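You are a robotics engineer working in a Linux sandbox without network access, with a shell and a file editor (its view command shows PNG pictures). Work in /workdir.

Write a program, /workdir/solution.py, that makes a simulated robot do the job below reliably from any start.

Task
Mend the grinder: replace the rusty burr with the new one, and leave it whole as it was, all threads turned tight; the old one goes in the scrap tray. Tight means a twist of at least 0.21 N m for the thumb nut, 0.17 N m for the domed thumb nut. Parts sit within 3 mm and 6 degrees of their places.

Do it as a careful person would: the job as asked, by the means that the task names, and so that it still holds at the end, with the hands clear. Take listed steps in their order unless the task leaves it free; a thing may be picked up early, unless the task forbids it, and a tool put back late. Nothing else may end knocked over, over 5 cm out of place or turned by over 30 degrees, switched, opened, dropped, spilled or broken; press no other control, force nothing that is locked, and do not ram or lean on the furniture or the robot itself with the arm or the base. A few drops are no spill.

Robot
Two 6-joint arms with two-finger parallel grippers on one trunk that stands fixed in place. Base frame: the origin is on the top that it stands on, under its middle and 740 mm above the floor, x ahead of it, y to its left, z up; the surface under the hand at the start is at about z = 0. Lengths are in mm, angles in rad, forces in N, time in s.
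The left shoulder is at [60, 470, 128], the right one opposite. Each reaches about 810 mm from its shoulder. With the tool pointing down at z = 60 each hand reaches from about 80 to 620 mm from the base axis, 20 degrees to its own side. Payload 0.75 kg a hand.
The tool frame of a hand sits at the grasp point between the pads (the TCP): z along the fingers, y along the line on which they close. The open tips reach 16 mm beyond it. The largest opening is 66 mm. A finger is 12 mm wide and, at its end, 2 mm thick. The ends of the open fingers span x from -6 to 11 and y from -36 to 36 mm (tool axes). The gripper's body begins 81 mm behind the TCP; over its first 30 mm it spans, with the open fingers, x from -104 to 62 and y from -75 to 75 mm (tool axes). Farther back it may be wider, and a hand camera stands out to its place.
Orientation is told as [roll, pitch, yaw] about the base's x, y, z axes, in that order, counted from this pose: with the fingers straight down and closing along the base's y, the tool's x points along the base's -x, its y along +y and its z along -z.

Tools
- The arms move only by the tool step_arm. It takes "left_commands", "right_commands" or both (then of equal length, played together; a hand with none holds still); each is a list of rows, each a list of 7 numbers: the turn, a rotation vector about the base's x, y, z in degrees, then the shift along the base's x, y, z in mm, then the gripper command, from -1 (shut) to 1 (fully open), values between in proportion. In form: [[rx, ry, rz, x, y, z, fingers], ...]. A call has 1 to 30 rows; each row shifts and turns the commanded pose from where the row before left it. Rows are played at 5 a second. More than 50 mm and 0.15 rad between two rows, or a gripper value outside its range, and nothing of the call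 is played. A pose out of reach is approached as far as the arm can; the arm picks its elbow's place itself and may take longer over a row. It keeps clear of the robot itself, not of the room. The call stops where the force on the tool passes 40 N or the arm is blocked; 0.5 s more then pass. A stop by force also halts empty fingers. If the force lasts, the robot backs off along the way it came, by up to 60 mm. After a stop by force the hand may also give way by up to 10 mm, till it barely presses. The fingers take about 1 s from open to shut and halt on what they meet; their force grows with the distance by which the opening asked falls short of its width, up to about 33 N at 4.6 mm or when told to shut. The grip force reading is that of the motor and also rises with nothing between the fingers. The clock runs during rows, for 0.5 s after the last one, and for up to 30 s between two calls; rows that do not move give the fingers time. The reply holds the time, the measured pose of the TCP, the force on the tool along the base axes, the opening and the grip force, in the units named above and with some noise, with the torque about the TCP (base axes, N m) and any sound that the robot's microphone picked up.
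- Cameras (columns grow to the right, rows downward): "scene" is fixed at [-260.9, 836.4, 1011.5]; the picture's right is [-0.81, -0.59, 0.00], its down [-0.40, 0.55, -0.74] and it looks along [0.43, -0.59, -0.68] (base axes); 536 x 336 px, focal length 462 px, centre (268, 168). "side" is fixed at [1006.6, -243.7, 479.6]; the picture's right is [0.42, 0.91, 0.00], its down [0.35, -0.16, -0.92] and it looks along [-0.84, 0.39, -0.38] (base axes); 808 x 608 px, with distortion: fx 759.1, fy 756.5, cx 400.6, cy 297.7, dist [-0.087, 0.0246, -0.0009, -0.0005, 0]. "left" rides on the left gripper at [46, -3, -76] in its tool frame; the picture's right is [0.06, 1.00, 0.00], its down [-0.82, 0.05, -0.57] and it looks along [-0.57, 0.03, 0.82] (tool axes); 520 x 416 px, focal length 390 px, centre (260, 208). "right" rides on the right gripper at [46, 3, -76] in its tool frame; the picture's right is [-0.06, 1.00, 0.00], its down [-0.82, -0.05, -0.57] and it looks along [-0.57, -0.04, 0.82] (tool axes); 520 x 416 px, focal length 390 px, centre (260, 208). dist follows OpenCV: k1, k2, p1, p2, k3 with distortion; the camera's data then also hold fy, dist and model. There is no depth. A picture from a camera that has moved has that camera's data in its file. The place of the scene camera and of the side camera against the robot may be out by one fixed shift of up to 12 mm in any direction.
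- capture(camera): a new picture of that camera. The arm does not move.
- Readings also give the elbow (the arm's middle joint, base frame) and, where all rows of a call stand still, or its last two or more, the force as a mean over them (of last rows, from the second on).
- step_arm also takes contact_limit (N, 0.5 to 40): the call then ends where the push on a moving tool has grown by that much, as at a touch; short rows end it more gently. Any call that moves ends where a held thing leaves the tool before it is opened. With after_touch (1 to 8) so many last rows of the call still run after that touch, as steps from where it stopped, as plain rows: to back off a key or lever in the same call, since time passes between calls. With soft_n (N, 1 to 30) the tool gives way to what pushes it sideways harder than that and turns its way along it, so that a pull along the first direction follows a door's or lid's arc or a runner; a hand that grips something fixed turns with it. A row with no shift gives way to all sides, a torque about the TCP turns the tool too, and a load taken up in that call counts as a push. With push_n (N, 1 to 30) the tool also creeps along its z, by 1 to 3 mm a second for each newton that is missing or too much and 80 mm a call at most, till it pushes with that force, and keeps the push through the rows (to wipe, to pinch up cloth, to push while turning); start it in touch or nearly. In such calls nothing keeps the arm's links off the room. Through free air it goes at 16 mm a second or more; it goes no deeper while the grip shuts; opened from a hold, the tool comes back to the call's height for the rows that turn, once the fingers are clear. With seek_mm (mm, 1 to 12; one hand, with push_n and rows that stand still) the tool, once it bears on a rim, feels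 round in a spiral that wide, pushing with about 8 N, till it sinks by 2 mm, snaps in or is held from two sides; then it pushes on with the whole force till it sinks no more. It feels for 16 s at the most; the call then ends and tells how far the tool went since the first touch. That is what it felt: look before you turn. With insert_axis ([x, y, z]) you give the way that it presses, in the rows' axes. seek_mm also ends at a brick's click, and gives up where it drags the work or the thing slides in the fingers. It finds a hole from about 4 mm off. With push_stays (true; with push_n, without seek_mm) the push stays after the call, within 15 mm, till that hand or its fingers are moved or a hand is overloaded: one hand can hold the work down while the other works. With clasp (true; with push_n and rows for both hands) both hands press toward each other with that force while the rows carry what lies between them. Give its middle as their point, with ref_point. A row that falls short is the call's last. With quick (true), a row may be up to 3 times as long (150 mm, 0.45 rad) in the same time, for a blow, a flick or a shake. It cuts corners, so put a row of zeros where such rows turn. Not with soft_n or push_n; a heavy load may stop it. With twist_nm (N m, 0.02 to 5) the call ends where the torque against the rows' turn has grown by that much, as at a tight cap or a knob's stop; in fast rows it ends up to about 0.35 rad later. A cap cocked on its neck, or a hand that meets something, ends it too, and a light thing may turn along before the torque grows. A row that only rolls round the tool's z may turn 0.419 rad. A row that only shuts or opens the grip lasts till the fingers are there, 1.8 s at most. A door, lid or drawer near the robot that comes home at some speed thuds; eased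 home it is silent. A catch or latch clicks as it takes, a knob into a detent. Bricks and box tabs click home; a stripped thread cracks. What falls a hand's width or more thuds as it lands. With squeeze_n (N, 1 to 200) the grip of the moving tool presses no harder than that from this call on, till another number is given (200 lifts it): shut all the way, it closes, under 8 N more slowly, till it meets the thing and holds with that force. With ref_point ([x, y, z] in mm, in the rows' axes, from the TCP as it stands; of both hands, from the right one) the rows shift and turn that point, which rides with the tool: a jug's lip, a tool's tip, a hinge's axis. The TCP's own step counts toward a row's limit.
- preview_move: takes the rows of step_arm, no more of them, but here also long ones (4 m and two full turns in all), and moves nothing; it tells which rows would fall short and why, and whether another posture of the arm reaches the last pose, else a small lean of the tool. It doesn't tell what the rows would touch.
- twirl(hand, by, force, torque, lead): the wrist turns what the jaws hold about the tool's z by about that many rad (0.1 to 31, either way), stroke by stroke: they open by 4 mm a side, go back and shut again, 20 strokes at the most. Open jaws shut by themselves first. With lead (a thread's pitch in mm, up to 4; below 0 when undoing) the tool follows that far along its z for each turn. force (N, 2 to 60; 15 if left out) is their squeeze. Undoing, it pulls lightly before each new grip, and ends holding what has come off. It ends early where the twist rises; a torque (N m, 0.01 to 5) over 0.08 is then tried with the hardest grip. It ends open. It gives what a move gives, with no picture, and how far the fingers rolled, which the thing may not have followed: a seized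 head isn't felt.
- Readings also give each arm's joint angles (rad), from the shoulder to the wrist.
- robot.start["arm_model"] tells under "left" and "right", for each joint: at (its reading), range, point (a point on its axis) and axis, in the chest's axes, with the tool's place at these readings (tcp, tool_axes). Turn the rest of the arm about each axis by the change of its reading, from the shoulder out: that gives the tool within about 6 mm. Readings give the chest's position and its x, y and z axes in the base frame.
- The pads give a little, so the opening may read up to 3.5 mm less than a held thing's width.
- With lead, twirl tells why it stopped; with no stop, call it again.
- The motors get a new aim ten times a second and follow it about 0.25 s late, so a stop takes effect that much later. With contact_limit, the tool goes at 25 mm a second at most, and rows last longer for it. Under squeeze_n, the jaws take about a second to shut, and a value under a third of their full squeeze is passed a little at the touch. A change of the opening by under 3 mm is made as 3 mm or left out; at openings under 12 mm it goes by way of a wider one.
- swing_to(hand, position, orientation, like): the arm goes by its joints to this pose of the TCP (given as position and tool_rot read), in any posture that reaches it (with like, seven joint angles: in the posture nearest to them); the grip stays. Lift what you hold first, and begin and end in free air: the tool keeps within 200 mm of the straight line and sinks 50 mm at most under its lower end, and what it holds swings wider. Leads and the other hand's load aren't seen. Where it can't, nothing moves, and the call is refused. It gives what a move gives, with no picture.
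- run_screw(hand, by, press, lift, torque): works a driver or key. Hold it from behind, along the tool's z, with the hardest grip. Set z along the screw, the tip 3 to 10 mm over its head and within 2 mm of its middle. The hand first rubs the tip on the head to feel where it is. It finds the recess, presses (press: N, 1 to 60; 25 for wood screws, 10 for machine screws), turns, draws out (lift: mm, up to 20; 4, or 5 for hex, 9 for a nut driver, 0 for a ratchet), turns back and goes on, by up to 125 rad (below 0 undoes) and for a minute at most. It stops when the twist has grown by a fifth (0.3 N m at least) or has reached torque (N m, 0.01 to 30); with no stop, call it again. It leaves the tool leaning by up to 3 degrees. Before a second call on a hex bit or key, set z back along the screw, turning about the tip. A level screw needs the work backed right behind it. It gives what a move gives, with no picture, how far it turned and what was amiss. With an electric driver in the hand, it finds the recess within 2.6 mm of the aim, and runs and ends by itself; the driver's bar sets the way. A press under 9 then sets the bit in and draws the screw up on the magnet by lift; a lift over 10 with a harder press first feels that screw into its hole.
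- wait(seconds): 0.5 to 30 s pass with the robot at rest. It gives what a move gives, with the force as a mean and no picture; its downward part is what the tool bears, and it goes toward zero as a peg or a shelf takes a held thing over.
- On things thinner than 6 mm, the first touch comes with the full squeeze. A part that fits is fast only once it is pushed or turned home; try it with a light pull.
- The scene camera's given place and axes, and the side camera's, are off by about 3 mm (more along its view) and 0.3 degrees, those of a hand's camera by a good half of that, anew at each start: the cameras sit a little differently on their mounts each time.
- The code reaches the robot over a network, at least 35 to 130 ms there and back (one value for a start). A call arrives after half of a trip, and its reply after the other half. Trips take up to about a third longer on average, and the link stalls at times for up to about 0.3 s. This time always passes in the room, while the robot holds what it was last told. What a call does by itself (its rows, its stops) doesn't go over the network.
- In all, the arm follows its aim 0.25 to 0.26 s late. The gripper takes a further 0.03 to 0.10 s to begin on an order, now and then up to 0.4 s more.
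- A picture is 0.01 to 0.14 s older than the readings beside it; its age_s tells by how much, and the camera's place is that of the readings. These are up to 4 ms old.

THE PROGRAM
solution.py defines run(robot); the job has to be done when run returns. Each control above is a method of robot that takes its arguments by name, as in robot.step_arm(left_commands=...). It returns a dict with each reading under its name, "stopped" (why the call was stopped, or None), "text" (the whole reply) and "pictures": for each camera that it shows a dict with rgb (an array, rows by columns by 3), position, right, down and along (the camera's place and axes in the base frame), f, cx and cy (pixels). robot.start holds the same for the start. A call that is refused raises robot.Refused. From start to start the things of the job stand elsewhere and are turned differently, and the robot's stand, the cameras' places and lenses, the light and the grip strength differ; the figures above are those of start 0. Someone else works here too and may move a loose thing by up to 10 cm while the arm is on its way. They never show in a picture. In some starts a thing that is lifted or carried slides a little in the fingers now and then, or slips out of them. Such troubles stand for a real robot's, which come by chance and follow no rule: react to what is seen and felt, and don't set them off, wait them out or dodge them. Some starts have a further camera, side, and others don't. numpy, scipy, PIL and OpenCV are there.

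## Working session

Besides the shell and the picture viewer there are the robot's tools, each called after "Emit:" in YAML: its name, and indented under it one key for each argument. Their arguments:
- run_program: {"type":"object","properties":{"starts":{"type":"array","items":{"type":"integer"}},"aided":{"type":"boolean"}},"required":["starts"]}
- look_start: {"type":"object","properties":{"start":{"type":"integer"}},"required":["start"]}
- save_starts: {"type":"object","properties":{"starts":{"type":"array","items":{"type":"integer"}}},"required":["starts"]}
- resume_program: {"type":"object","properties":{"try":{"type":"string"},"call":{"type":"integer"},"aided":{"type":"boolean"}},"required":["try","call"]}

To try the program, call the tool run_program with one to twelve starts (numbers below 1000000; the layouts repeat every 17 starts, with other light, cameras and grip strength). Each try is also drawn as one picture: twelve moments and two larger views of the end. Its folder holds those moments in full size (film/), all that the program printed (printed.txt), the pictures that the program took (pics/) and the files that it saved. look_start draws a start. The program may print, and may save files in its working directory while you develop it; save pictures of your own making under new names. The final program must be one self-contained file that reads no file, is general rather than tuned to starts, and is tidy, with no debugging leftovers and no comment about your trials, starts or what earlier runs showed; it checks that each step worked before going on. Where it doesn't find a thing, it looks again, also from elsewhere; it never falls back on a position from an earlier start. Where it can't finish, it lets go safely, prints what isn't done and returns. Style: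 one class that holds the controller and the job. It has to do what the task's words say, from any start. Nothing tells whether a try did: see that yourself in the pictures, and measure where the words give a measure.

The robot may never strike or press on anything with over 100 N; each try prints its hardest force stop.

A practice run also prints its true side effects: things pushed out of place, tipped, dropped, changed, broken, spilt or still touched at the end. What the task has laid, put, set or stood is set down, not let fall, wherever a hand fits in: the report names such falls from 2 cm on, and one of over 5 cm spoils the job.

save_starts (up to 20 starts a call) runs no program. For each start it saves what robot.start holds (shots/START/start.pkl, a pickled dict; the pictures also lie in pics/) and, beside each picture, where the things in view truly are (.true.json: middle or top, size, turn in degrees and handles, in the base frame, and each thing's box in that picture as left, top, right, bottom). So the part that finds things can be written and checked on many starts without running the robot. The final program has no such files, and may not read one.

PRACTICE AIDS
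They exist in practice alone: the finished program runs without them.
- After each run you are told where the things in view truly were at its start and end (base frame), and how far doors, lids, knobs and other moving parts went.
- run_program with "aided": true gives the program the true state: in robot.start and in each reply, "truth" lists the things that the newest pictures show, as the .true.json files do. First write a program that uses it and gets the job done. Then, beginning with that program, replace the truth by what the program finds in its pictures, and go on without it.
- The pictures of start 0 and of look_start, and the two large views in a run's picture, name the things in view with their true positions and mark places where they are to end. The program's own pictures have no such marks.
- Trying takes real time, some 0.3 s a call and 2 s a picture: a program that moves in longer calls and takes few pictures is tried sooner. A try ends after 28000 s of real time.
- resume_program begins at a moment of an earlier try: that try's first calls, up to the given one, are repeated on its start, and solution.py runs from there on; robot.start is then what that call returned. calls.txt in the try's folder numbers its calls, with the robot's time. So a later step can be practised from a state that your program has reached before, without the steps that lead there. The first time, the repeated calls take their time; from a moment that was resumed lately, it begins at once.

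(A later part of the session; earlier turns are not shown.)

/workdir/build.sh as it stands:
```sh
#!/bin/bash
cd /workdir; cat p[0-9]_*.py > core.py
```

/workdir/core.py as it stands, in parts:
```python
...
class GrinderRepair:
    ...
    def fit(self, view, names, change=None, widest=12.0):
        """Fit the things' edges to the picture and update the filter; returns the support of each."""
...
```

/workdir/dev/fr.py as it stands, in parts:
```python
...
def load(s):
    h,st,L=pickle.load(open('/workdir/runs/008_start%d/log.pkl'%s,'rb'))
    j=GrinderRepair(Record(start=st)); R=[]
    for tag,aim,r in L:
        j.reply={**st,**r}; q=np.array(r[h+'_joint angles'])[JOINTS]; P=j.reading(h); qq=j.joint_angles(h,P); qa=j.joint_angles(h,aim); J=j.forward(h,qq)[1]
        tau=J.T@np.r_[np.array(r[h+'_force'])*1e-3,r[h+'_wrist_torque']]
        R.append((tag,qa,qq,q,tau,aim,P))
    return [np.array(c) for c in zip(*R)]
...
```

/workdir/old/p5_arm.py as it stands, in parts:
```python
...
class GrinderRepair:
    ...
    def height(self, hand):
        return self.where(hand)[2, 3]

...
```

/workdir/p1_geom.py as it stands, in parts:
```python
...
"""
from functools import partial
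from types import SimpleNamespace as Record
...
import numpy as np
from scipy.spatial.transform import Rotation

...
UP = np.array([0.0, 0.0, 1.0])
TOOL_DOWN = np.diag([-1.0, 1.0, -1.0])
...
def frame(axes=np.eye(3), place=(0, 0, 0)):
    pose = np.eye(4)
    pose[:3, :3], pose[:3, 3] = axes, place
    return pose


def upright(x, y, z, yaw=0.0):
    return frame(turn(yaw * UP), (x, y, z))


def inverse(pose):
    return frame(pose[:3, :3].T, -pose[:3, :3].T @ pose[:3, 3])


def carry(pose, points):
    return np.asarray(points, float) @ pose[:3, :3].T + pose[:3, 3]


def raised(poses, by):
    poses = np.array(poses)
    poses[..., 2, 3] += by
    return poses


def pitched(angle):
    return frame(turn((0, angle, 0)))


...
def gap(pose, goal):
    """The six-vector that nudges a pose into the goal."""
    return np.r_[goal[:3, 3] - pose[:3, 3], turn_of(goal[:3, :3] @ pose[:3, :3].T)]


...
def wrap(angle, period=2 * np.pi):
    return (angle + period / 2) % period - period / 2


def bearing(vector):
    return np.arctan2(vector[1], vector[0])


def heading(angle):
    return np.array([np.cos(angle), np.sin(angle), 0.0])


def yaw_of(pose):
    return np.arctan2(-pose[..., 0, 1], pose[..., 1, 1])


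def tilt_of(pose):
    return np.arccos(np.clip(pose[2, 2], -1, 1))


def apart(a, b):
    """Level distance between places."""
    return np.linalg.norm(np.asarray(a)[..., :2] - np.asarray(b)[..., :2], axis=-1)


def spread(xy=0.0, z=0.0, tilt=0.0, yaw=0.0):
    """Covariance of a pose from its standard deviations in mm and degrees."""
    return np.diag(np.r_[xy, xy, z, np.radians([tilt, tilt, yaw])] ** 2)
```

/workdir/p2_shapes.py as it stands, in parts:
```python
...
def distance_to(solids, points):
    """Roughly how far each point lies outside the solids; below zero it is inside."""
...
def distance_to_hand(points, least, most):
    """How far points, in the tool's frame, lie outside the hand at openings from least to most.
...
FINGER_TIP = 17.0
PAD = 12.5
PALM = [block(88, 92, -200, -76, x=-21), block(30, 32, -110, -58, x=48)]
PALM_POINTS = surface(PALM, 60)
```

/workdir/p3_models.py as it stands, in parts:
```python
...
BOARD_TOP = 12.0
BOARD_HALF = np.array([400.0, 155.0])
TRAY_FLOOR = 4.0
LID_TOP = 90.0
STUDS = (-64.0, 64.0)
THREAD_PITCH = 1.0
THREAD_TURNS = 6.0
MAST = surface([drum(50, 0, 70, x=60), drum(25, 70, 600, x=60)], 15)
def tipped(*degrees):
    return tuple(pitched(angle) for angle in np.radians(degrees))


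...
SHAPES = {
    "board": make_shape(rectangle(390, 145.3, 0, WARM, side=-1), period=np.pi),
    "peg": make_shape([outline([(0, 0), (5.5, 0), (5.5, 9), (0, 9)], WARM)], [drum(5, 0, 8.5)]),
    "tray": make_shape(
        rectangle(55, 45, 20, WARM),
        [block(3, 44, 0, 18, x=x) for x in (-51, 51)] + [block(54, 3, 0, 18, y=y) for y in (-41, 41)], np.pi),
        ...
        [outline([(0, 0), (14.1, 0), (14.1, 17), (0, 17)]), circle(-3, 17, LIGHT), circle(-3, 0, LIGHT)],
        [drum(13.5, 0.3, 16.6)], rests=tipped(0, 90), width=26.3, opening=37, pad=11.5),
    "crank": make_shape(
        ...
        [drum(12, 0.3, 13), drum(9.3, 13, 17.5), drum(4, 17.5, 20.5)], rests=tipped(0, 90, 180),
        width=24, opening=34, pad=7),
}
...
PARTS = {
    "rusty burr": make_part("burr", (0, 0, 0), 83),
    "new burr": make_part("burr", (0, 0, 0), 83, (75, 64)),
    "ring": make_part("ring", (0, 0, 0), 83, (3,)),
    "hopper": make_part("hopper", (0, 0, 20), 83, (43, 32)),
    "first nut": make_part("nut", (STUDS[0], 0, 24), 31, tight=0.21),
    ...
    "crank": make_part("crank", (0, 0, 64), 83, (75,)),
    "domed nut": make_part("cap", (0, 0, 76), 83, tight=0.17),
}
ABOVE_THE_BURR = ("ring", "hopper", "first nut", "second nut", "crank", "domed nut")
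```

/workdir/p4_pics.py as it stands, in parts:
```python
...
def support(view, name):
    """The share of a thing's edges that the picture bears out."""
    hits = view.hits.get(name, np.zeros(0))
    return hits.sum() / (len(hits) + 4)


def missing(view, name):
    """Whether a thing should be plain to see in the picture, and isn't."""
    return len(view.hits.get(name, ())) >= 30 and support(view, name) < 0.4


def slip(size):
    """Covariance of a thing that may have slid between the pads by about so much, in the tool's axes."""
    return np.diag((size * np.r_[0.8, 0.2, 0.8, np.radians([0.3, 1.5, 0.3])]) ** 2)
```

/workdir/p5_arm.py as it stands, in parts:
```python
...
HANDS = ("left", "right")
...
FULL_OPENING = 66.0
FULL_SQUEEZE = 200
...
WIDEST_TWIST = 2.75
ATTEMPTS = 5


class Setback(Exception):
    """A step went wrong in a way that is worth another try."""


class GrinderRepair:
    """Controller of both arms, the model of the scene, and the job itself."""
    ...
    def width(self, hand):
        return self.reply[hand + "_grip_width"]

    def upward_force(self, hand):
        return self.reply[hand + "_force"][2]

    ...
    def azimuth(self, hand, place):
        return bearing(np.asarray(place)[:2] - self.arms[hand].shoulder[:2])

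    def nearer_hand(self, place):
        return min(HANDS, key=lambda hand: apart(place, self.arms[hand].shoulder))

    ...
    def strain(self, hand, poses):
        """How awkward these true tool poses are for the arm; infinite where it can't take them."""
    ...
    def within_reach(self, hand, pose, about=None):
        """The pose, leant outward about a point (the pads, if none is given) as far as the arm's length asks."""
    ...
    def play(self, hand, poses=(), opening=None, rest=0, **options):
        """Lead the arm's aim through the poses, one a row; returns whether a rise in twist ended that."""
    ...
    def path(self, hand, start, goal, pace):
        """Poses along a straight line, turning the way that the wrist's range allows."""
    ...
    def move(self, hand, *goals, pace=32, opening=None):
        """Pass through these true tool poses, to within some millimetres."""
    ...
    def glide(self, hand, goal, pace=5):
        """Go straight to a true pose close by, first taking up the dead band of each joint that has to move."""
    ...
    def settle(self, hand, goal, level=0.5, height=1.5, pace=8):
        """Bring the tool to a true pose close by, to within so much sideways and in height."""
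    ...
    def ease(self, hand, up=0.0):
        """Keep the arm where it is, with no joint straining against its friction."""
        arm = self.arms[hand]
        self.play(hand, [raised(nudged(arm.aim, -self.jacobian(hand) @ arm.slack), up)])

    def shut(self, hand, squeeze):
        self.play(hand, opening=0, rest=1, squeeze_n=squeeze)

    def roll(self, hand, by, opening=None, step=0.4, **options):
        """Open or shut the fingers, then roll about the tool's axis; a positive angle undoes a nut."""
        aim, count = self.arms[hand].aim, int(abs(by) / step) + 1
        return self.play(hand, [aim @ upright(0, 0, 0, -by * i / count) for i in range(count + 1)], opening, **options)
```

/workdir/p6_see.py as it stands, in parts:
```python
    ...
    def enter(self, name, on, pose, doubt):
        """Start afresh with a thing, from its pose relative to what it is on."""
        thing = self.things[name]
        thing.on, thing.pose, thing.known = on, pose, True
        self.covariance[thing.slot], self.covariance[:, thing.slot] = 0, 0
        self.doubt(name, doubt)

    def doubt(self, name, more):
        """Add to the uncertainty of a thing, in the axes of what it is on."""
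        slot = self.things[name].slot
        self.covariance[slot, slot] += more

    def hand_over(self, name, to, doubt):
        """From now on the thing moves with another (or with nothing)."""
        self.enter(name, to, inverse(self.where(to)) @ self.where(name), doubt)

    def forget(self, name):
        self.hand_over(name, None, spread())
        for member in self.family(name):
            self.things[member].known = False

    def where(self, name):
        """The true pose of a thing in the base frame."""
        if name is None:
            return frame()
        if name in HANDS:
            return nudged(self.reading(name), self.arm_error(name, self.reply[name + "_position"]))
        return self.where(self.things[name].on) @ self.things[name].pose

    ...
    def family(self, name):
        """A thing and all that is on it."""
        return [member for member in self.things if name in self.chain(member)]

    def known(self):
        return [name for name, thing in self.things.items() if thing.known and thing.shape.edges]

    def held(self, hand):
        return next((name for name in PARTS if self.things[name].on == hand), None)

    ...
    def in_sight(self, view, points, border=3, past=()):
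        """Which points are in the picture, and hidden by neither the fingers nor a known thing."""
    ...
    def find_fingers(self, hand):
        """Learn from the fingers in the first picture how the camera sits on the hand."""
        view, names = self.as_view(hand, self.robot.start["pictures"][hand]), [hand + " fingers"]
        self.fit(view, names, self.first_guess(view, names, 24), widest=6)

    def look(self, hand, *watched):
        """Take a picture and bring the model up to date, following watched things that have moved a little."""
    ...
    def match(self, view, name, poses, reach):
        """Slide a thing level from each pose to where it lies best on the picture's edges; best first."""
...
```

```bash
cd /workdir && sed -i 's/block(30, 32, -110, -58, x=48)\]/block(24, 30, -110, -61, x=44)]/' p2_shapes.py && sed -i 's/^from functools import partial$/from functools import partial\nfrom itertools import product/; s/^from scipy.spatial.transform import Rotation/from scipy.spatial import cKDTree\nfrom scipy.spatial.transform import Rotation/' p1_geom.py && cat > p7_find.py <<'P'
    # ------------------------------------------------------------------------ finding things

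    def inside_board(self, places):
        """How far these places lie within the board's edge."""
        if not self.things["board"].known:
            return np.zeros(np.shape(places)[:-1])
        return (BOARD_HALF - np.abs(carry(inverse(self.where("board")), places)[..., :2])).min(-1)

    def ground(self, places, beyond=0.0):
        return np.where(self.inside_board(places) > -3, BOARD_TOP, beyond)

    def seat(self, name):
        return self.where("body") @ PARTS[name].seat

    def above_seat(self, name):
        return self.where(name)[2, 3] - self.seat(name)[2, 3]

    def pin_height(self, name):
        return PARTS[name].pin_top - PARTS[name].seat[2, 3]

    def on_pin(self, name):
        """Whether a part is on the shaft or on its stud, at whatever height."""
        pose = self.where(name)
        return (apart(pose[:3, 3], self.seat(name)[:3, 3]) < 0.22 * PARTS[name].shape.width and tilt_of(pose) < 0.35
                and -4 < self.above_seat(name) < self.pin_height(name) + 2)

    def view_of(self, spot, distance, side=0.0):
        """Look at a spot with the nearer hand from about this far, turned so much to one side."""
        hand, cloud = self.nearer_hand(spot), self.obstacles()
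        for more, turned in product((0, 40, 80, 130), (side, side / 2, 0, 0.8, -0.8)):
            back = frame(TOOL_DOWN, (46 - 0.36 * (distance + more), 0, 0.93 * (distance + more) - 76))
            pose = self.within_reach(hand, upright(*spot, self.azimuth(hand, spot) + turned) @ back, spot)
            if self.strain(hand, pose) < np.inf and self.can_pass(hand, pose, cloud):
                self.travel(hand, pose, None if self.held(hand) else FULL_OPENING)
                return self.look(hand)
        return None

    def tumbles(self, name):
        """Whether a thing may have fallen, and so lie any way up and at any height."""
        return name in PARTS and self.things["body"].known

    def hiding_places(self, name):
        """Spots on the board, the table and the grinder, close enough together to miss nothing."""
        spots = np.array(list(product(np.arange(140, 501, 60), np.arange(-420, 541, 60), [0.0])))
        spots[:, 2] = self.ground(spots)
        if self.tumbles(name):
            tops = [(x, y, 0) for x, y in product((-60, 0, 60), (-30, 30))] + [(0, 0, 20), (0, 0, 40), (0, 0, 62)]
            return np.vstack([carry(self.where("body"), tops + [(x, 0, 24) for x in STUDS]), spots])
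        if name in ("body", "hopper"):
            spots[:, 2] = LID_TOP + (PARTS[name].seat[2, 3] if name in PARTS else 0)
        return spots

    def guesses(self, name, spots, fine=False):
        """Poses to try: each way that a thing can lie, at each of the spots."""
        shape, poses = self.things[name].shape, []
        if name == "body":
            return [upright(*spot, yaw_of(self.where(name)) + angle) for spot in spots for angle in np.radians(np.arange(-16, 17, 4))]
        rests = shape.rests if self.tumbles(name) else shape.rests[:1]
        if fine and self.tumbles(name) and not shape.period:
            rests = tipped(0, 15, 30, 50, 70, 90, 110, 135, 160, 180)[:6 if shape is SHAPES["nut"] else None]
        for rest in rests:
            lying = frame(place=-carry(rest, shape.middle) * (1, 1, 0) - (carry(rest, shape.cloud)[:, 2].min() - 0.3) * UP) @ rest
            if shape.period:
                yaws = np.arange(0, shape.period, np.radians(5 if fine else 10))
            else:
                yaws = [0] if abs(rest[2, 2]) > 0.99 else np.arange(0, 2 * np.pi, np.radians(22.5 if fine else 36))
            poses += [upright(*spot, yaw) @ lying for spot in spots for yaw in yaws]
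        return poses

    def can_lie(self, name, pose):
        """Whether there is room for a thing at this pose, and something under it."""
        shape = self.things[name].shape
        points, middle = carry(pose, shape.cloud), carry(pose, shape.middle)
        for other in self.known():
            if (distance_to(self.things[other].shape.solids, carry(inverse(self.where(other)), points)) < -1).mean() > 0.2:
                return False
        if self.tumbles(name) and points[:, 2].min() > 45:
            return (np.abs(carry(inverse(self.where("body")), middle)[:2]) < (92, 64)).all()
        return 100 < middle[0] < 530

    def search(self, name, around, within=np.inf, sides=(0, 1.1, -1.1)):
        """Look for a thing, nearest to a place first and then from other sides; returns whether it is found."""
        self.forget(name)
        for side in sides:
            spots, refuted = self.hiding_places(name), []
            spots = spots[np.argsort(apart(spots, around))][np.sort(apart(spots, around)) < within]
            while len(spots):
                view, covered, found = self.view_of(spots[0], 320, side), np.zeros(len(spots), bool), []
                if view:
                    eye = self.where(view.hand + " camera")[:3, 3]
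                    covered = self.in_sight(view, spots + 12 * UP, 24) & (np.linalg.norm(spots - eye, axis=1) < 470)
                    found = self.match(view, name, self.guesses(name, spots[covered]), 44)[:60]
                    found = self.match(view, name, [guess.pose for guess in found], 6)
                covered[0] = True
                spots = spots[~covered]
                for guess in found:
                    middle = carry(guess.pose, self.things[name].shape.middle)
                    if guess.score > LIKELY and self.can_lie(name, guess.pose) and all(apart(middle, at) > 30 for at in refuted):
                        if self.examine(name, guess.pose):
                            return True
                        refuted.append(middle)
        return False

    def examine(self, name, pose):
        """Look at a guess closely from three sides; if it holds, the thing is known from then on."""
        shape, tumbles = self.things[name].shape, self.tumbles(name)
        middle, distance = carry(pose, shape.middle), 175 + shape.size
        view = self.view_of(middle, distance)
        foot = np.append(middle[:2], carry(pose, shape.cloud)[:, 2].min() - 0.3 if name in PARTS else pose[2, 3])
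        found = self.match(view, name, self.guesses(name, [foot], fine=True), 44) if view else []
        found = [guess for guess in self.match(view, name, [guess.pose for guess in found[:30]], 6) if self.can_lie(name, guess.pose)]
        if not found or found[0].score < LIKELY:
            return False
        self.enter(name, None, found[0].pose, spread(4, 5, 9, 6) if tumbles else spread(4, 0, 0, 4))
        for member in self.family(name):
            self.things[member].known = True
        self.fit(view, self.family(name), widest=6)
        views = [view] + [self.view_of(self.middle(name), distance, side) for side in (0.9, -0.9)]
        hits = np.concatenate([view.hits.get(name, ()) for view in views if view])
        if hits.sum() < 0.55 * (len(hits) + 15):
            self.forget(name)
            return False
        if tumbles:
            self.bed_down(name)
        return True

    def bed_down(self, name):
        """A part that seems to stand on the board or the table, or to be on its pin, is taken to."""
        pose = self.where(name)
        if self.on_pin(name):
            self.hand_over(name, "body", spread(1, 1.5, 3, 2))
        elif tilt_of(pose) < 0.17 and abs(pose[2, 3] - self.ground(pose[:3, 3])) < 5:
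            self.enter(name, None, upright(*pose[:2, 3], self.ground(pose[:3, 3]), yaw_of(pose)), spread(1.5, 0.3, 0.7, 2))

    def locate(self, name, around=None):
        """See to it that the place of a thing is known."""
        if not self.things[name].known and not self.search(name, self.middle(name) if around is None else around):
            raise Setback(f"can't find the {name}")

    def find_grinder(self):
        """Find the hopper, and from it the whole grinder; the crank tells which way round it stands."""
        self.locate("hopper", (330, 0))
        body = self.where("hopper") @ inverse(PARTS["hopper"].seat)
        view = self.view_of(self.middle("hopper"), 260)
        self.enter("body", None, body, spread(1.5, 0, 0, 2))
        for name in ("rusty burr", *ABOVE_THE_BURR):
            self.enter(name, "body", PARTS[name].seat, spread(0.2, 0.1, 0, 0.2))
        views, ways = [view, self.view_of(self.middle("hopper"), 260, 0.8)], []
        for way in (frame(), upright(0, 0, 0, np.pi)):
            guesses = self.match(views[-1], "crank", [self.where("body") @ way @ PARTS["crank"].seat], 4)
            ways.append(guesses[0].score if guesses else 0)
        if ways[1] > ways[0]:
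            self.enter("body", None, self.where("body") @ upright(0, 0, 0, np.pi), spread(1.5, 0, 0, 2))
        view = self.view_of(self.middle("hopper"), 240, -0.8)
        if min(support(view, "body"), support(view, "crank")) < 0.4:
            for name in self.family("body"):
                self.forget(name)
            raise Setback("the grinder isn't clear to see")

    def find_board(self):
        """Find the board by the rim at one of its ends."""
        poses = [upright(x, y, BOARD_TOP, yaw) for x, y, yaw in
                 product((280, 330, 380), range(-150, 201, 50), np.radians(np.arange(-96, -83, 1.5)))]
        for y, side in product((400, -340), (0.7, -0.3)):
            view = self.view_of(np.array([330.0, y, BOARD_TOP]), 380, side * np.sign(y))
            found = self.match(view, "board", [guess.pose for guess in self.match(view, "board", poses, 36)[:20]], 8)
            if found:
                self.enter("board", None, found[0].pose, spread(6, 0, 0, 1.5))
                self.fit(view, ["board"])
                if support(view, "board") > 0.6 and self.covariance[self.things["board"].slot].diagonal(self.things["board"].slot.start)[:2].max() < 30:
                    return
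                self.forget("board")
        raise Setback("can't find the board")

P
cat > p8_plan.py <<'P'
    # ------------------------------------------------------------------------ keeping clear

    def obstacles(self, *but):
        """Points all over the known things that no hand holds."""
        names = [name for name in self.known() if name not in but and self.things[name].on not in HANDS]
        return np.vstack([MAST] + [carry(self.where(name), self.things[name].shape.cloud) for name in names])

    def headroom(self, points, beyond=0.0):
        """How far the points stay above the ground, and in front of the leaflet that leans behind the board."""
        behind = self.where("board")[0, 3] + BOARD_HALF[1] + 10 if self.things["board"].known else 480
        return min((points[:, 2] - self.ground(points, beyond)).min(), (behind + 0.4 * points[:, 2] - points[:, 0]).min())

    def has_room(self, tool, cloud, least, most, margin, above=0.5, beyond=0.0):
        """Whether the hand, at openings from least to most, keeps a margin from the points and stays above the ground."""
        tips = [(x, side * (most / 2 + 2), FINGER_TIP) for x, side in product((-1.9, 8.2), (-1, 1))]
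        return (self.headroom(carry(tool, np.vstack([tips, PALM_POINTS])), beyond) > above
                and distance_to_hand(carry(inverse(tool), cloud), least, most).min() > margin)

    def can_pass(self, hand, tool, cloud):
        """Whether the hand and its load may travel through this pose; unknown ground is given a wide berth."""
        name = self.held(hand)
        if name:
            pose, shape = tool @ self.things[name].pose, self.things[name].shape
            if self.headroom(carry(pose, shape.cloud)) < 16 or distance_to(shape.solids, carry(inverse(pose), cloud)).min() < 13:
                return False
        beyond = 110 if abs(tool[1, 3]) > 300 else BOARD_TOP
        return (self.has_room(tool, cloud, 0, self.things[name].shape.width if name else FULL_OPENING, 13, 16, beyond)
                and (self.things["body"].known or tool[2, 3] > 225))

    def fly(self, hand, goal, opening=None):
        """Go to a true pose over whatever is in the way; a load is carried no higher than it has to be."""
        start, cloud = self.where(hand), self.obstacles()
        way = np.array([start] + self.path(hand, start, goal, 28))
        if self.held(hand):
            way[1:-1, 2, 3] = way[:, 2, 3].min()
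        heights = np.array([pose[2, 3] + next((up for up in range(0, 300, 10) if self.can_pass(
            hand, self.within_reach(hand, raised(pose, up)), cloud)), 300) for pose in way])
        lifted = np.pad(np.where(heights > way[:, 2, 3], heights, 0), 1)
        heights = np.max([heights, lifted[:-2], lifted[2:]], 0)
        heights = np.minimum(np.maximum.accumulate(heights), np.maximum.accumulate(heights[::-1])[::-1])
        way = [self.within_reach(hand, pose) for pose in raised(way, heights - way[:, 2, 3])]
        self.move(hand, *way, goal, opening=opening)

    def go_home(self, hand):
        if not self.arms[hand].idle:
            self.fly(hand, frame(TOOL_DOWN, self.arms[hand].shoulder * (1, 0.92, 0) + (220, 0, 290)))
            self.arms[hand].idle = True

    def travel(self, hand, goal, opening=None):
        """Go to a true pose, with the other hand out of the way."""
        self.go_home(HANDS[hand == "left"])
        self.fly(hand, goal, opening)

    # ------------------------------------------------------------------------ choosing grips and places

    def rise(self, name):
        """How far a part has to go straight up to be free."""
        return self.pin_height(name) + 5 - self.above_seat(name) if self.on_pin(name) else 20

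    def grips(self, name):
        """Tool poses, in a part's own frame, at which the pads can close on it."""
        part, pose = PARTS[name], self.where(name)
        spins = np.arange(4) * np.pi / 2 if name == "crank" else np.arange(24) * np.pi / 12 + bearing(pose[2])
        spins = np.array([upright(0, 0, 0, spin) for spin in spins if abs(pose[2, :3] @ heading(spin + np.pi / 2)) < 0.26])
        hold = frame(TOOL_DOWN) @ frame(place=(0 if part.tight else -3, 0, -PAD))
        leans = np.array([raised(pitched(-lean), part.shape.pad + 4.6 * abs(np.sin(lean)) * np.cos(lean)) @ hold
                          for lean in np.radians(np.arange(-180, 180, 5))])
        return (spins.reshape(-1, 1, 4, 4) @ leans).reshape(-1, 4, 4)

    def corridor(self, hand, tools, rise):
        """The strain of taking these tool poses and going straight up from them."""
        return np.maximum(self.strain(hand, tools), self.strain(hand, raised(tools, rise)))

    def can_grip(self, name, pose, grip, rise, cloud, margin):
        """Whether the hand has room to open round a part at this pose, and to go up from it."""
        shape = PARTS[name].shape
        return (distance_to_hand(carry(inverse(grip), shape.cloud), shape.opening, shape.opening).min() > 0.5
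                and all(self.has_room(raised(pose @ grip, up), cloud, shape.width, shape.opening, margin) for up in (0, rise / 3, rise)))

    def its_seat(self, name):
        """A target: poses for the part with a price for each, and what else a placing there has to meet."""
        part = PARTS[name]
        places = [self.seat(name) @ upright(0, 0, 0, yaw) for yaw in np.arange(0, 6.2, part.shape.period or np.pi / 12)]
        return Record(places=np.array(places), price=np.zeros(len(places)), rise=self.pin_height(name) + (2 if part.tight else 5),
                      tilt=0, lean=0.1 if part.tight else 0.46, margin=0.5, spacing=None, on="body")

    def the_tray(self):
        places = [self.where("tray") @ upright(0, 0, TRAY_FLOOR, yaw) for yaw in np.arange(24) * np.pi / 12]
        return Record(places=np.array(places), price=np.zeros(24), rise=30, tilt=0, lean=0.6, margin=2, spacing=None, on="tray")

    def aside(self, name, tilt=0, toward=None):
        """Free places on the board: near the grinder, or handy for the arm that is to go on toward a place."""
        spots = carry(self.where("board"), list(product(range(-350, 351, 20), range(-110, 111, 20), [0])))
        taken = cKDTree(np.vstack([self.obstacles(name), *self.keep_off])[:, :2])
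        from_grinder = apart(spots, self.where("body")[:3, 3])
        free = (taken.query(spots[:, :2])[0] > PARTS[name].shape.width / 2 + 30) & (from_grinder > 135)
        spots, price = spots[free], from_grinder[free] / 80
        if toward is not None:
            price += (np.maximum(apart(spots, self.arms[self.nearer_hand(toward)].shoulder) - 530, 0) / 20) ** 2
        places = np.array([upright(*spot) for spot in spots])[:, None] @ [upright(0, 0, 0, yaw) for yaw in np.arange(12) * np.pi / 6]
        return Record(places=places.reshape(-1, 4, 4), price=np.repeat(price, 12), rise=30, tilt=tilt, lean=np.pi,
                      margin=10, spacing=26, on=None)

    def placement(self, hand, name, grip, target, cloud, limit=np.inf):
        """The easiest pose at the target for a part in this grip, with its cost, if one costs less than the limit."""
        shape, poses, lean = PARTS[name].shape, target.places, np.pi - tilt_of(grip)
        if lean > target.lean:
            return None
        if target.tilt:
            spin = yaw_of(grip)
            lying = pitched(np.copysign(target.tilt, grip[:3, 2] @ heading(spin))) @ upright(0, 0, 0, -spin)
            poses = poses @ raised(lying, -carry(lying, shape.cloud)[:, 2].min())
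        costs = self.corridor(hand, poses @ grip, target.rise) + target.price
        for i in np.argsort(costs)[:300]:
            if costs[i] >= limit:
                break
            if target.spacing and (self.inside_board(carry(poses[i], shape.cloud)).min() < 16 or distance_to(
                    shape.solids, carry(inverse(poses[i]), np.vstack([cloud, *self.keep_off]))).min() < target.spacing):
                continue
            if self.can_grip(name, poses[i], grip, target.rise, cloud, target.margin):
                return Record(pose=poses[i], cost=costs[i])
        return None

    def plan(self, name, target):
        """The hand and the grip that bring a part from where it lies to a target most easily, if any do."""
        pose, grips, rise, cloud = self.where(name), self.grips(name), self.rise(name), self.obstacles(name)
        options = [(cost, hand, grip) for hand in HANDS for cost, grip in zip(self.corridor(hand, pose @ grips, rise), grips)]
        best, plan, placings = np.inf, None, 0
        for cost, hand, grip in sorted(options, key=lambda option: option[0]):
            if cost + target.price.min() >= best or placings > (8 if target.spacing else 200):
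                break
            if self.can_grip(name, pose, grip, rise, cloud, 0.5):
                cost += 0 if self.on_pin(name) or self.can_grip(name, pose, grip, rise, cloud, 5) else 3
                found = self.placement(hand, name, grip, target, cloud, best - cost)
                if found:
                    best, plan = cost + found.cost, (hand, grip)
                placings += plan is not None
        return plan

P
cat > p9_job.py <<'P'
    # ------------------------------------------------------------------------ picking up and setting down

    def gripping(self, hand, name):
        return self.arms[hand].opening == 0 and abs(self.width(hand) - PARTS[name].shape.width) < 3.5

    def watch(self, hand, name):
        """Look, and make sure that a thing is still there: in the fingers, or where it was."""
        view = self.look(hand, name)
        if self.things[name].on == hand:
            if not self.gripping(hand, name):
                raise Setback(f"the {name} has left the fingers")
        elif missing(view, name):
            lost = "body" if self.things[name].on == "body" and missing(view, "body") else name
            self.forget(lost)
            raise Setback(f"the {lost} isn't where it was")
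        return view

    def approach(self, hand, name, tool, rise):
        """Bring the open fingers down round a part; tool() gives the pose, from where the part is seen by then."""
        planned, top = self.middle(name), max(rise + 12, 45)
        self.arms[hand].wide = PARTS[name].shape.opening
        self.travel(hand, self.within_reach(hand, raised(tool(), top)), self.arms[hand].wide)
        for up in [up for up in (65, 32, 14) if up < top - 8] + [0]:
            self.watch(hand, name)
            if apart(self.middle(name), planned) > 12:
                raise Setback(f"the {name} has been moved")
            self.settle(hand, self.within_reach(hand, raised(tool(), up)), 0.6 + up / 25, 1.2 + up / 8)
        self.watch(hand, name)
        self.settle(hand, tool(), 1.0, 1.5)
        self.ease(hand)

    def take(self, hand, name, grip):
        self.approach(hand, name, lambda: self.where(name) @ grip, self.rise(name))
        self.shut(hand, FULL_SQUEEZE)
        if not self.gripping(hand, name):
            self.forget(name)
            raise Setback(f"the fingers have missed the {name}")
        self.hand_over(name, hand, slip(1) + spread(0.6, 0, 1, 0.5))
        self.lift(hand, name)

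    def lift(self, hand, name):
        """Raise a held part straight up, along its pin if it is on one, till it is free."""
        start, on_pin = self.where(hand), self.on_pin(name)
        top = start[2, 3] + self.rise(name)
        for count in range(1, 25):
            here = self.where(hand)[:3, 3]
            if here[2] > top - 2:
                self.watch(hand, name)
                return
            sideways = self.seat(name)[:3, 3] - self.where(name)[:3, 3] if on_pin else start[:3, 3] - here
            up = min(5 if count < 3 and on_pin else 12, top + 1 - here[2])
            self.glide(hand, frame(start[:3, :3], here + (*sideways[:2], up)), 4)
            if self.upward_force(hand) < -24:
                break
            if on_pin and count % 3 == 0:
                self.watch(hand, name)
        self.settle(hand, start, 1.5, 2)
        self.let_go(hand, name, "body" if on_pin else None)
        raise Setback(f"the {name} sticks")

    def sink(self, hand, tool, until, step=2.0):
        """Go down from tool(above) to tool(until) in small steps; returns False if something bears the load sooner."""
        drag = self.arms[hand].drag
        for _ in range(40):
            above = self.where(hand)[2, 3] - tool(0)[2, 3]
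            if above < until + 0.8:
                return True
            self.glide(hand, tool(above - min(step, max(above - until, 1.5))), step / 2)
            if self.upward_force(hand) > np.median(drag) + 7:
                break
            drag.append(self.upward_force(hand))
        return False

    def let_go(self, hand, name, on):
        """Open the fingers round a part that something else bears now, and go up clear of it."""
        self.hand_over(name, on, spread(1.5, 1.5, 3, 2))
        self.bed_down(name)
        self.ease(hand, up=1.0)
        self.play(hand, opening=PARTS[name].shape.opening, rest=1)
        start = self.where(hand)
        for up in (14, max(self.rise(name) + 12, 45)):
            self.glide(hand, self.within_reach(hand, raised(start, up)), 4 + up / 8)
            self.watch(hand, name)

    def set_down(self, hand, name, target):
        """Carry a held part to a target, which target() describes, and stand it there."""
        for _ in range(ATTEMPTS):
            there = target()
            found = self.placement(hand, name, inverse(self.things[name].pose), there, self.obstacles(name))
            if not found:
                raise Setback(f"there is no place for the {name}")

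            def tool(above):
                return raised(found.pose, above) @ inverse(self.things[name].pose)

            self.travel(hand, self.within_reach(hand, tool(60 if there.on else 26)))
            if not there.on:
                break
            before = self.where(there.on)[:3, 3]
            if missing(self.look(hand, there.on), there.on):
                self.forget(there.on)
                self.locate(there.on)
            elif apart(self.where(there.on)[:3, 3], before) < 5:
                break
        self.watch(hand, name)
        self.settle(hand, tool(8), 2, 2)
        self.sink(hand, tool, -8)
        self.let_go(hand, name, there.on)

    def bring(self, name, target):
        """Pick a part up so that it can go to the target, righting it or passing it on first if need be."""
        for _ in range(ATTEMPTS):
            self.locate(name)
            plan = self.plan(name, target())
            if plan:
                self.take(plan[0], name, plan[1])
                return plan[0]
            for tilt in np.radians([0, 15, 30, 95, 110]):
                halfway = partial(self.aside, name, tilt, target().places[0, :3, 3])
                plan = self.plan(name, halfway()) if tilt < max(tilt_of(self.where(name)) - 0.7, 0.1) else None
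                if plan:
                    break
            else:
                break
            self.take(plan[0], name, plan[1])
            try:
                self.set_down(plan[0], name, halfway)
            except Setback:
                if not tilt:
                    raise
                self.recover()
            if tilt:
                self.forget(name)
        raise Setback(f"no grip brings the {name} to its place")

    def insert(self, hand, name):
        """Lower a held part over its pin until it rests, feeling round where it catches on a ledge."""
        part, top = PARTS[name], self.pin_height(name)
        found = self.placement(hand, name, inverse(self.things[name].pose), self.its_seat(name), self.obstacles(name))
        if not found:
            raise Setback(f"the {name} sits badly in the fingers")
        yaw, ledges = yaw_of(inverse(self.seat(name)) @ found.pose), [top, *(part.ledges - part.seat[2, 3]), 0]
        feelers, offset = iter(FEELERS), np.zeros(3)

        def tool(above):
            return self.seat(name) @ upright(*offset[:2], above, yaw + offset[2]) @ inverse(self.things[name].pose)

        self.travel(hand, self.within_reach(hand, tool(top + 14)))
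        planned, above = self.seat(name)[:3, 3], top + 4.5
        if missing(self.watch(hand, name), "body") or apart(self.seat(name)[:3, 3], planned) > 12:
            self.forget("body")
            raise Setback("the grinder has been moved")
        while above > -2:
            ledge = max(ledge for ledge in ledges if ledge < max(above, 1) - 0.5)
            near = above - ledge < 7
            for _ in range(3 if near else 0):
                self.settle(hand, tool(above), 0.35, 1.2)
                self.watch(hand, name)
                if apart(self.where(hand)[:3, 3], tool(above)[:3, 3]) < 0.45:
                    break
            passed = self.sink(hand, tool, ledge - 3.5) if near else self.sink(hand, tool, max(above - 24, ledge + 4), 5)
            self.watch(hand, name)
            above = self.above_seat(name)
            if not passed:
                if above < (top + 1.5 if part.tight else 1.8):
                    return
                offset, above = next(feelers, None), above + 3.5
                if offset is None:
                    raise Setback(f"the {name} won't go down")

    # ------------------------------------------------------------------------ threads

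    def on_axis(self, hand, name, twist):
        """The tool pose for turning a nut, at this twist of the wrist."""
        seat = self.seat(name)[:3, 3]
        pads = seat + (PARTS[name].shape.pad + np.clip(self.above_seat(name), 1, 7)) * UP
        return self.within_reach(hand, upright(*pads, self.azimuth(hand, seat) + twist) @ frame(TOOL_DOWN, PAD * UP))

    def stroke_range(self, hand, name):
        """The least and the greatest twist of the widest stroke that has room round a nut."""
        shape, cloud, runs = PARTS[name].shape, self.obstacles(name), [[]]
        for twist in np.linspace(-WIDEST_TWIST, WIDEST_TWIST, 64):
            if self.has_room(self.on_axis(hand, name, twist), cloud, shape.width, shape.opening, 2.5):
                runs[-1].append(twist)
            else:
                runs.append([])
        run = max(runs, key=lambda run: len(run) - 2 * abs(np.mean(run or [0])))
        if len(run) < 6:
            raise Setback(f"there is no room to turn the {name}")
        return run[0], run[-1]

    def twist(self, hand, name):
        return wrap(yaw_of(self.where(hand)) - self.azimuth(hand, self.seat(name)[:3, 3]))

    def ready_stroke(self, hand, name, twist, look):
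        """Open the fingers, roll back to this twist, and return to the nut's axis if the hand has strayed."""
        self.roll(hand, twist - self.twist(hand, name), PARTS[name].shape.opening)
        if look:
            self.watch(hand, name)
        miss = gap(self.where(hand), self.on_axis(hand, name, twist))
        if np.hypot(*miss[:2]) > 1.2 or abs(miss[2]) > 2 or np.hypot(*miss[3:5]) > 0.03:
            self.settle(hand, self.on_axis(hand, name, twist), 0.7, 1.2)
            self.ease(hand)

    def stroke(self, hand, name, by, **options):
        """Turn the gripped nut, which climbs or sinks with that; returns whether a rise in twist ended it."""
        if not self.gripping(hand, name):
            self.forget(name)
            raise Setback(f"the fingers have missed the {name}")
        before = self.twist(hand, name)
        stopped = self.roll(hand, by, **options)
        lead = (self.twist(hand, name) - before) / (2 * np.pi) * THREAD_PITCH
        above = self.above_seat(name)
        self.things[name].pose = raised(self.things[name].pose, np.clip(above + lead, 0, THREAD_TURNS * THREAD_PITCH) - above)
        self.doubt(name, spread(z=0.1 + abs(lead) / 2))
        return stopped

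    def unscrew(self, name):
        """Turn a nut off its thread and lift it; returns the hand that holds it."""
        hand = self.nearer_hand(self.seat(name)[:3, 3])
        low, high = self.stroke_range(hand, name)
        self.approach(hand, name, partial(self.on_axis, hand, name, low), 25)
        angle = max(THREAD_TURNS + 0.15 - self.above_seat(name) / THREAD_PITCH, 0.6) * 2 * np.pi
        strokes = int(angle / (high - low)) + 1
        for count in range(strokes):
            if count:
                self.ready_stroke(hand, name, low, look=count % max(strokes // 4, 1) == 0)
            self.shut(hand, FULL_SQUEEZE if count < 2 else 18)
            self.stroke(hand, name, angle / strokes)
        # So light a grip slides off a nut that is still on its thread, and doesn't lift the grinder.
        self.shut(hand, 7)
        grip = inverse(self.where(hand)) @ self.where(name)
        self.glide(hand, self.within_reach(hand, raised(self.where(hand), 18)), 3)
        if abs(self.width(hand) - PARTS[name].shape.width) > 2.5:
            raise Setback(f"the {name} is still on its thread")
        self.shut(hand, FULL_SQUEEZE)
        self.enter(name, hand, grip, slip(1.5) + spread(0.6, 1, 1, 0.5))
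        self.watch(hand, name)
        return hand

    def screw_on(self, hand, name):
        """Run a nut that is on its pin down its thread, and tighten it."""
        low, high = self.stroke_range(hand, name)
        if self.held(hand):
            self.roll(hand, -np.clip(self.twist(hand, name) - low, 0, 1.5) if low < self.twist(hand, name) < high else 0, step=0.2)
            self.enter(name, "body", raised(PARTS[name].seat, THREAD_TURNS * THREAD_PITCH), spread(0.4, 1, 1, 0.2))
            self.ease(hand, up=1.0)
            self.play(hand, opening=PARTS[name].shape.opening, rest=1)
            if not low < self.twist(hand, name) < high:
                self.glide(hand, self.within_reach(hand, raised(self.where(hand), 30)))
        if not low - 0.1 < self.twist(hand, name) < high + 0.1 or gap(self.where(hand), self.on_axis(hand, name, low))[2] < -12:
            self.approach(hand, name, partial(self.on_axis, hand, name, high), 25)
        each_turn = int(2 * np.pi / (high - low)) + 1
        for count in range(int(10 * 2 * np.pi / (high - low))):
            self.ready_stroke(hand, name, high, look=count % each_turn == 0 or each_turn < 3)
            self.shut(hand, RUNNING_TWIST / PARTS[name].shape.grip_lever)
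            above = self.above_seat(name)
            if above > (THREAD_TURNS - 1.2) * THREAD_PITCH:
                self.glide(hand, raised(self.where(hand), -0.7))
            stopped = self.stroke(hand, name, low - high, step=0.4 if above > 1.8 else 0.2, twist_nm=0.1)
            if (stopped or self.above_seat(name) < 0.1) and self.tighten(hand, name, high):
                return
        raise Setback(f"the {name} doesn't come tight")

    def mean_twist(self, hand):
        """The torque against screwing down, as a mean over a few readings at rest."""
        torques = []
        for _ in range(3):
            torques.append(self.reply[hand + "_wrist_torque"][2])
            self.play(hand, rest=1)
        return np.mean(torques)

    def tighten(self, hand, name, high):
        """Draw a nut up with the hardest grip till the twist is enough; returns False if it still runs freely."""
        need = PARTS[name].tight + TWIST_MARGIN
        for attempt in range(4):
            self.ready_stroke(hand, name, high - 0.1 * attempt, look=True)
            self.shut(hand, FULL_SQUEEZE)
            if not self.stroke(hand, name, -0.55, step=0.02, twist_nm=0.12):
                return False
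            if self.above_seat(name) > 2.5:
                raise Setback(f"the {name} has jammed on its thread")
            for _ in range(20):
                self.roll(hand, -0.01)
                if self.reply[hand + "_wrist_torque"][2] > need and self.mean_twist(hand) > need:
                    self.tightened.add(name)
                    self.roll(hand, 0.015)
                    return True
        raise Setback(f"the fingers slip on the {name} before it is tight")

    # ------------------------------------------------------------------------ the job

    def survey(self):
        if not self.things["body"].known:
            self.find_grinder()
        if not self.things["board"].known:
            self.find_board()
        left, right = carry(self.where("board"), [(-230, -60, 0), (230, 0, 0)])
        self.locate("new burr", left)
        self.keep_off = [carry(self.where("new burr"), SHAPES["peg"].cloud)]
        if not self.things["peg"].known:
            self.search("peg", left, within=90, sides=[0])
        self.locate("tray", right)

    def take_off(self, name):
        """Take a part off the grinder and stand it on the board."""
        self.locate("body")
        self.locate(name)
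        aside = partial(self.aside, name)
        if PARTS[name].tight and self.on_pin(name):
            self.set_down(self.unscrew(name), name, aside)
        elif self.middle(name)[2] > LID_TOP:
            self.set_down(self.bring(name, aside), name, aside)

    def in_tray(self, name):
        return (np.abs(carry(inverse(self.where("tray")), self.middle(name))) < (45, 35, 25)).all()

    def scrap(self, name):
        for thing in ("body", "tray", name):
            self.locate(thing)
        if not self.in_tray(name):
            self.set_down(self.bring(name, self.the_tray), name, self.the_tray)
        if not self.in_tray(name):
            raise Setback(f"the {name} isn't in the tray")

    def misfit(self, name):
        """Whether a part is off its seat by nearly as much as it may be."""
        miss, period = gap(self.seat(name), self.where(name)), PARTS[name].shape.period
        askew = abs(wrap(yaw_of(self.where(name)) - yaw_of(self.seat(name)), period)) if period else 0
        loose = 7 if name == "crank" and "domed nut" not in self.tightened else 0
        return np.linalg.norm(miss[:3]) > 2.2 or max(tilt_of(self.where(name)) - np.radians(loose), askew) > np.radians(5)

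    def put_on(self, name):
        """Put a part back on its seat, and tighten it if it is a nut."""
        self.locate("body")
        self.locate(name)
        hand = self.nearer_hand(self.seat(name)[:3, 3])
        if not self.on_pin(name) or (self.misfit(name) and not PARTS[name].tight):
            hand = self.bring(name, partial(self.its_seat, name))
            self.insert(hand, name)
            if not PARTS[name].tight:
                self.let_go(hand, name, "body")
        if PARTS[name].tight and name not in self.tightened:
            self.screw_on(hand, name)
            self.back_off(hand)
            self.watch(hand, name)
        if self.misfit(name):
            raise Setback(f"the {name} isn't on its seat")
        if name != "crank":
            self.enter(name, "body", inverse(self.where("body")) @ self.seat(name) @ upright(
                0, 0, 0, yaw_of(inverse(self.seat(name)) @ self.where(name))), spread(0.4, 0.2, 0.3, 0.5))

    def check(self):
        """Look the mended grinder and the tray over once more."""
        self.doubt("crank", spread(0.5, 0.5, 4, 2))
        for side in (0.8, -0.8):
            self.view_of(self.middle("hopper"), 220, side)
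        for name in ABOVE_THE_BURR:
            if self.misfit(name):
                print(f"The {name} seems to sit askew.")
        view = self.view_of(self.middle("tray"), 220)
        for name in ("tray", "rusty burr"):
            if missing(view, name):
                self.forget(name)
        self.scrap("rusty burr")

    def back_off(self, hand):
        """Open the fingers and raise them above everything."""
        start = self.where(hand)
        self.ease(hand)
        self.play(hand, opening=self.arms[hand].wide, rest=1)
        if start[2, 3] < 205:
            self.glide(hand, self.within_reach(hand, raised(start, 15)), 4)
            self.move(hand, self.within_reach(hand, raised(start, max(205 - start[2, 3], 30))), pace=20)

    def recover(self):
        """Get the hands empty and clear after a setback; what they still hold is stood on the board."""
        for hand in HANDS:
            name = self.held(hand)
            for action in (self.put_away, self.lower_away, self.back_off) if name or not self.arms[hand].idle else ():
                try:
                    action(hand)
                except (Setback, self.robot.Refused):
                    continue

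    def put_away(self, hand):
        name = self.held(hand)
        if name and self.gripping(hand, name):
            self.lift(hand, name)
            self.set_down(hand, name, partial(self.aside, name))

    def lower_away(self, hand):
        """Give up what a hand is said to hold; if it is still in the fingers, it is first lowered till it rests."""
        name, start = self.held(hand), self.where(hand)
        if name:
            gripping = self.gripping(hand, name)
            self.forget(name)
            if gripping:
                self.sink(hand, lambda above: raised(start, above - start[2, 3]), 0, 6)

    def attempt(self, text, step, *args):
        """Do one step of the job, trying again after a setback; returns whether it worked."""
        for _ in range(ATTEMPTS):
            try:
                step(*args)
                return True
            except (Setback, self.robot.Refused) as setback:
                print(f"Setback ({text}): {setback}")
                self.recover()
        return False

    def steps(self):
        return ([("find the things", self.survey)]
                + [(f"take off the {name}", self.take_off, name) for name in reversed(ABOVE_THE_BURR)]
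                + [("put the rusty burr in the tray", self.scrap, "rusty burr")]
                + [(f"put on the {name}", self.put_on, name) for name in ("new burr", *ABOVE_THE_BURR)]
                + [("check the work", self.check)])

    def run(self):
        for hand in HANDS:
            self.find_fingers(hand)
        steps = self.steps()
        while steps and self.attempt(*steps[0]):
            steps.pop(0)
        for hand in HANDS:
            self.attempt(f"withdraw the {hand} hand", self.go_home, hand)
        print("Not done: " + "; ".join(step[0] for step in steps) if steps else "The grinder is mended.")


def run(robot):
    GrinderRepair(robot).run()
P
python3 - <<'P'
s=open('/workdir/p5_arm.py').read()
s=s.replace('''ATTEMPTS = 5
''','''ATTEMPTS = 5
RUNNING_TWIST = 0.17
TWIST_MARGIN = 0.08
# Offsets (x, y, yaw) to try in turn where a part catches on a ledge.
FEELERS = [np.zeros(3)] + [np.append(size * heading(angle)[:2], 0.012 * np.sin(1.3 * angle))
                           for size, angle in zip(np.linspace(0.6, 1.6, 14), 2.4 * np.arange(14))]
''')
open('/workdir/p5_arm.py','w').write(s)
s=open('/workdir/p3_models.py').read()
s=s.replace("width=26.3, opening=37, pad=11.5)","width=26.3, opening=37, pad=11.5, grip_lever=0.0105)").replace("width=24, opening=34, pad=7)","width=24, opening=34, pad=7, grip_lever=0.014)")
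open('/workdir/p3_models.py','w').write(s)
P
./build.sh; python3 -c "import core"; grep -h "crack\|tight" runs/00[789]*/printed.txt | head -20
```

```text
  tight t=423 tcp [342.8 171.4 137.9] F [ 4. -3. -2.] Tz 0.310 w 26.9 gf 32.9 roll -0.131 [([344.0, 170.0, 122.0], 33.0, 0)]
  tight t=424 tcp [342.8 171.4 137.9] F [ 5. -5. -1.] Tz 0.340 w 26.9 gf 32.9 roll -0.162 
  tight t=426 tcp [342.9 171.3 138. ] F [ 2. -2. -1.] Tz 0.340 w 26.9 gf 32.9 roll -0.201 
  tight t=427 tcp [343.1 171.1 138.1] F [ 4. -4.  0.] Tz 0.260 w 26.9 gf 33.0 roll -0.248 [([344.0, 170.0, 122.0], 31.0, 0)]
  tight t=428 tcp [343.3 170.8 138. ] F [ 5. -4.  0.] Tz 0.280 w 26.9 gf 33.1 roll -0.288 
  tight t=429 tcp [343.4 170.6 138.1] F [ 5. -5.  1.] Tz 0.210 w 26.9 gf 33.4 roll -0.339 
  tight t=430 tcp [343.3 170.2 138.2] F [ 7. -6. -0.] Tz 0.170 w 26.7 gf 32.8 roll -0.374 [([344.0, 170.0, 122.0], 30.0, 0)]
  tight t=432 tcp [343.3 170.1 138.3] F [ 2. -3. -3.] Tz 0.170 w 26.5 gf 33.2 roll -0.422 
  tight t=433 tcp [343.2 170.1 138.4] F [ 3. -2. -1.] Tz 0.130 w 26.2 gf 32.9 roll -0.468 
  tight t=434 tcp [343.2 170.  138.6] F [ 9. -9. -0.] Tz 0.020 w 26.0 gf 32.8 roll -0.511 [([344.0, 170.0, 122.0], 30.0, 0)]
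 crack t=32 [262.7  47.  181.6] F [-1.  2. -2.] Tz 0.43 w 23.9
 crack t=33 [262.9  47.1 181.5] F [ 2. -3.  1.] Tz 0.35 w 23.9
 crack t=34 [263.   47.1 181.5] F [0. 0. 0.] Tz 0.30 w 23.9
 crack t=35 [263.1  47.2 181.5] F [-2.  3. -6.] Tz 0.19 w 23.9
 crack t=36 [263.2  47.2 181.3] F [ 1. -1.  0.] Tz 0.34 w 23.9
 crack t=36 [263.5  47.5 181.3] F [ 2. -3.  0.] Tz 0.55 w 23.9
 crack t=38 [254.   43.4 181.7] F [-2. -6.  4.] Tz 0.20 w 19.8 [([265.0, 46.0, 177.0], -110.0, 1)]
 crack t=41 [264.4  47.7 184. ] F [ 0.  2. -1.] Tz 0.47 w 23.6
 crack t=42 [264.5  47.8 184.1] F [-1.  6. -1.] Tz 0.36 w 23.6
 crack t=43 [264.6  47.8 184.1] F [-1.  6. -2.] Tz 0.30 w 23.9
```

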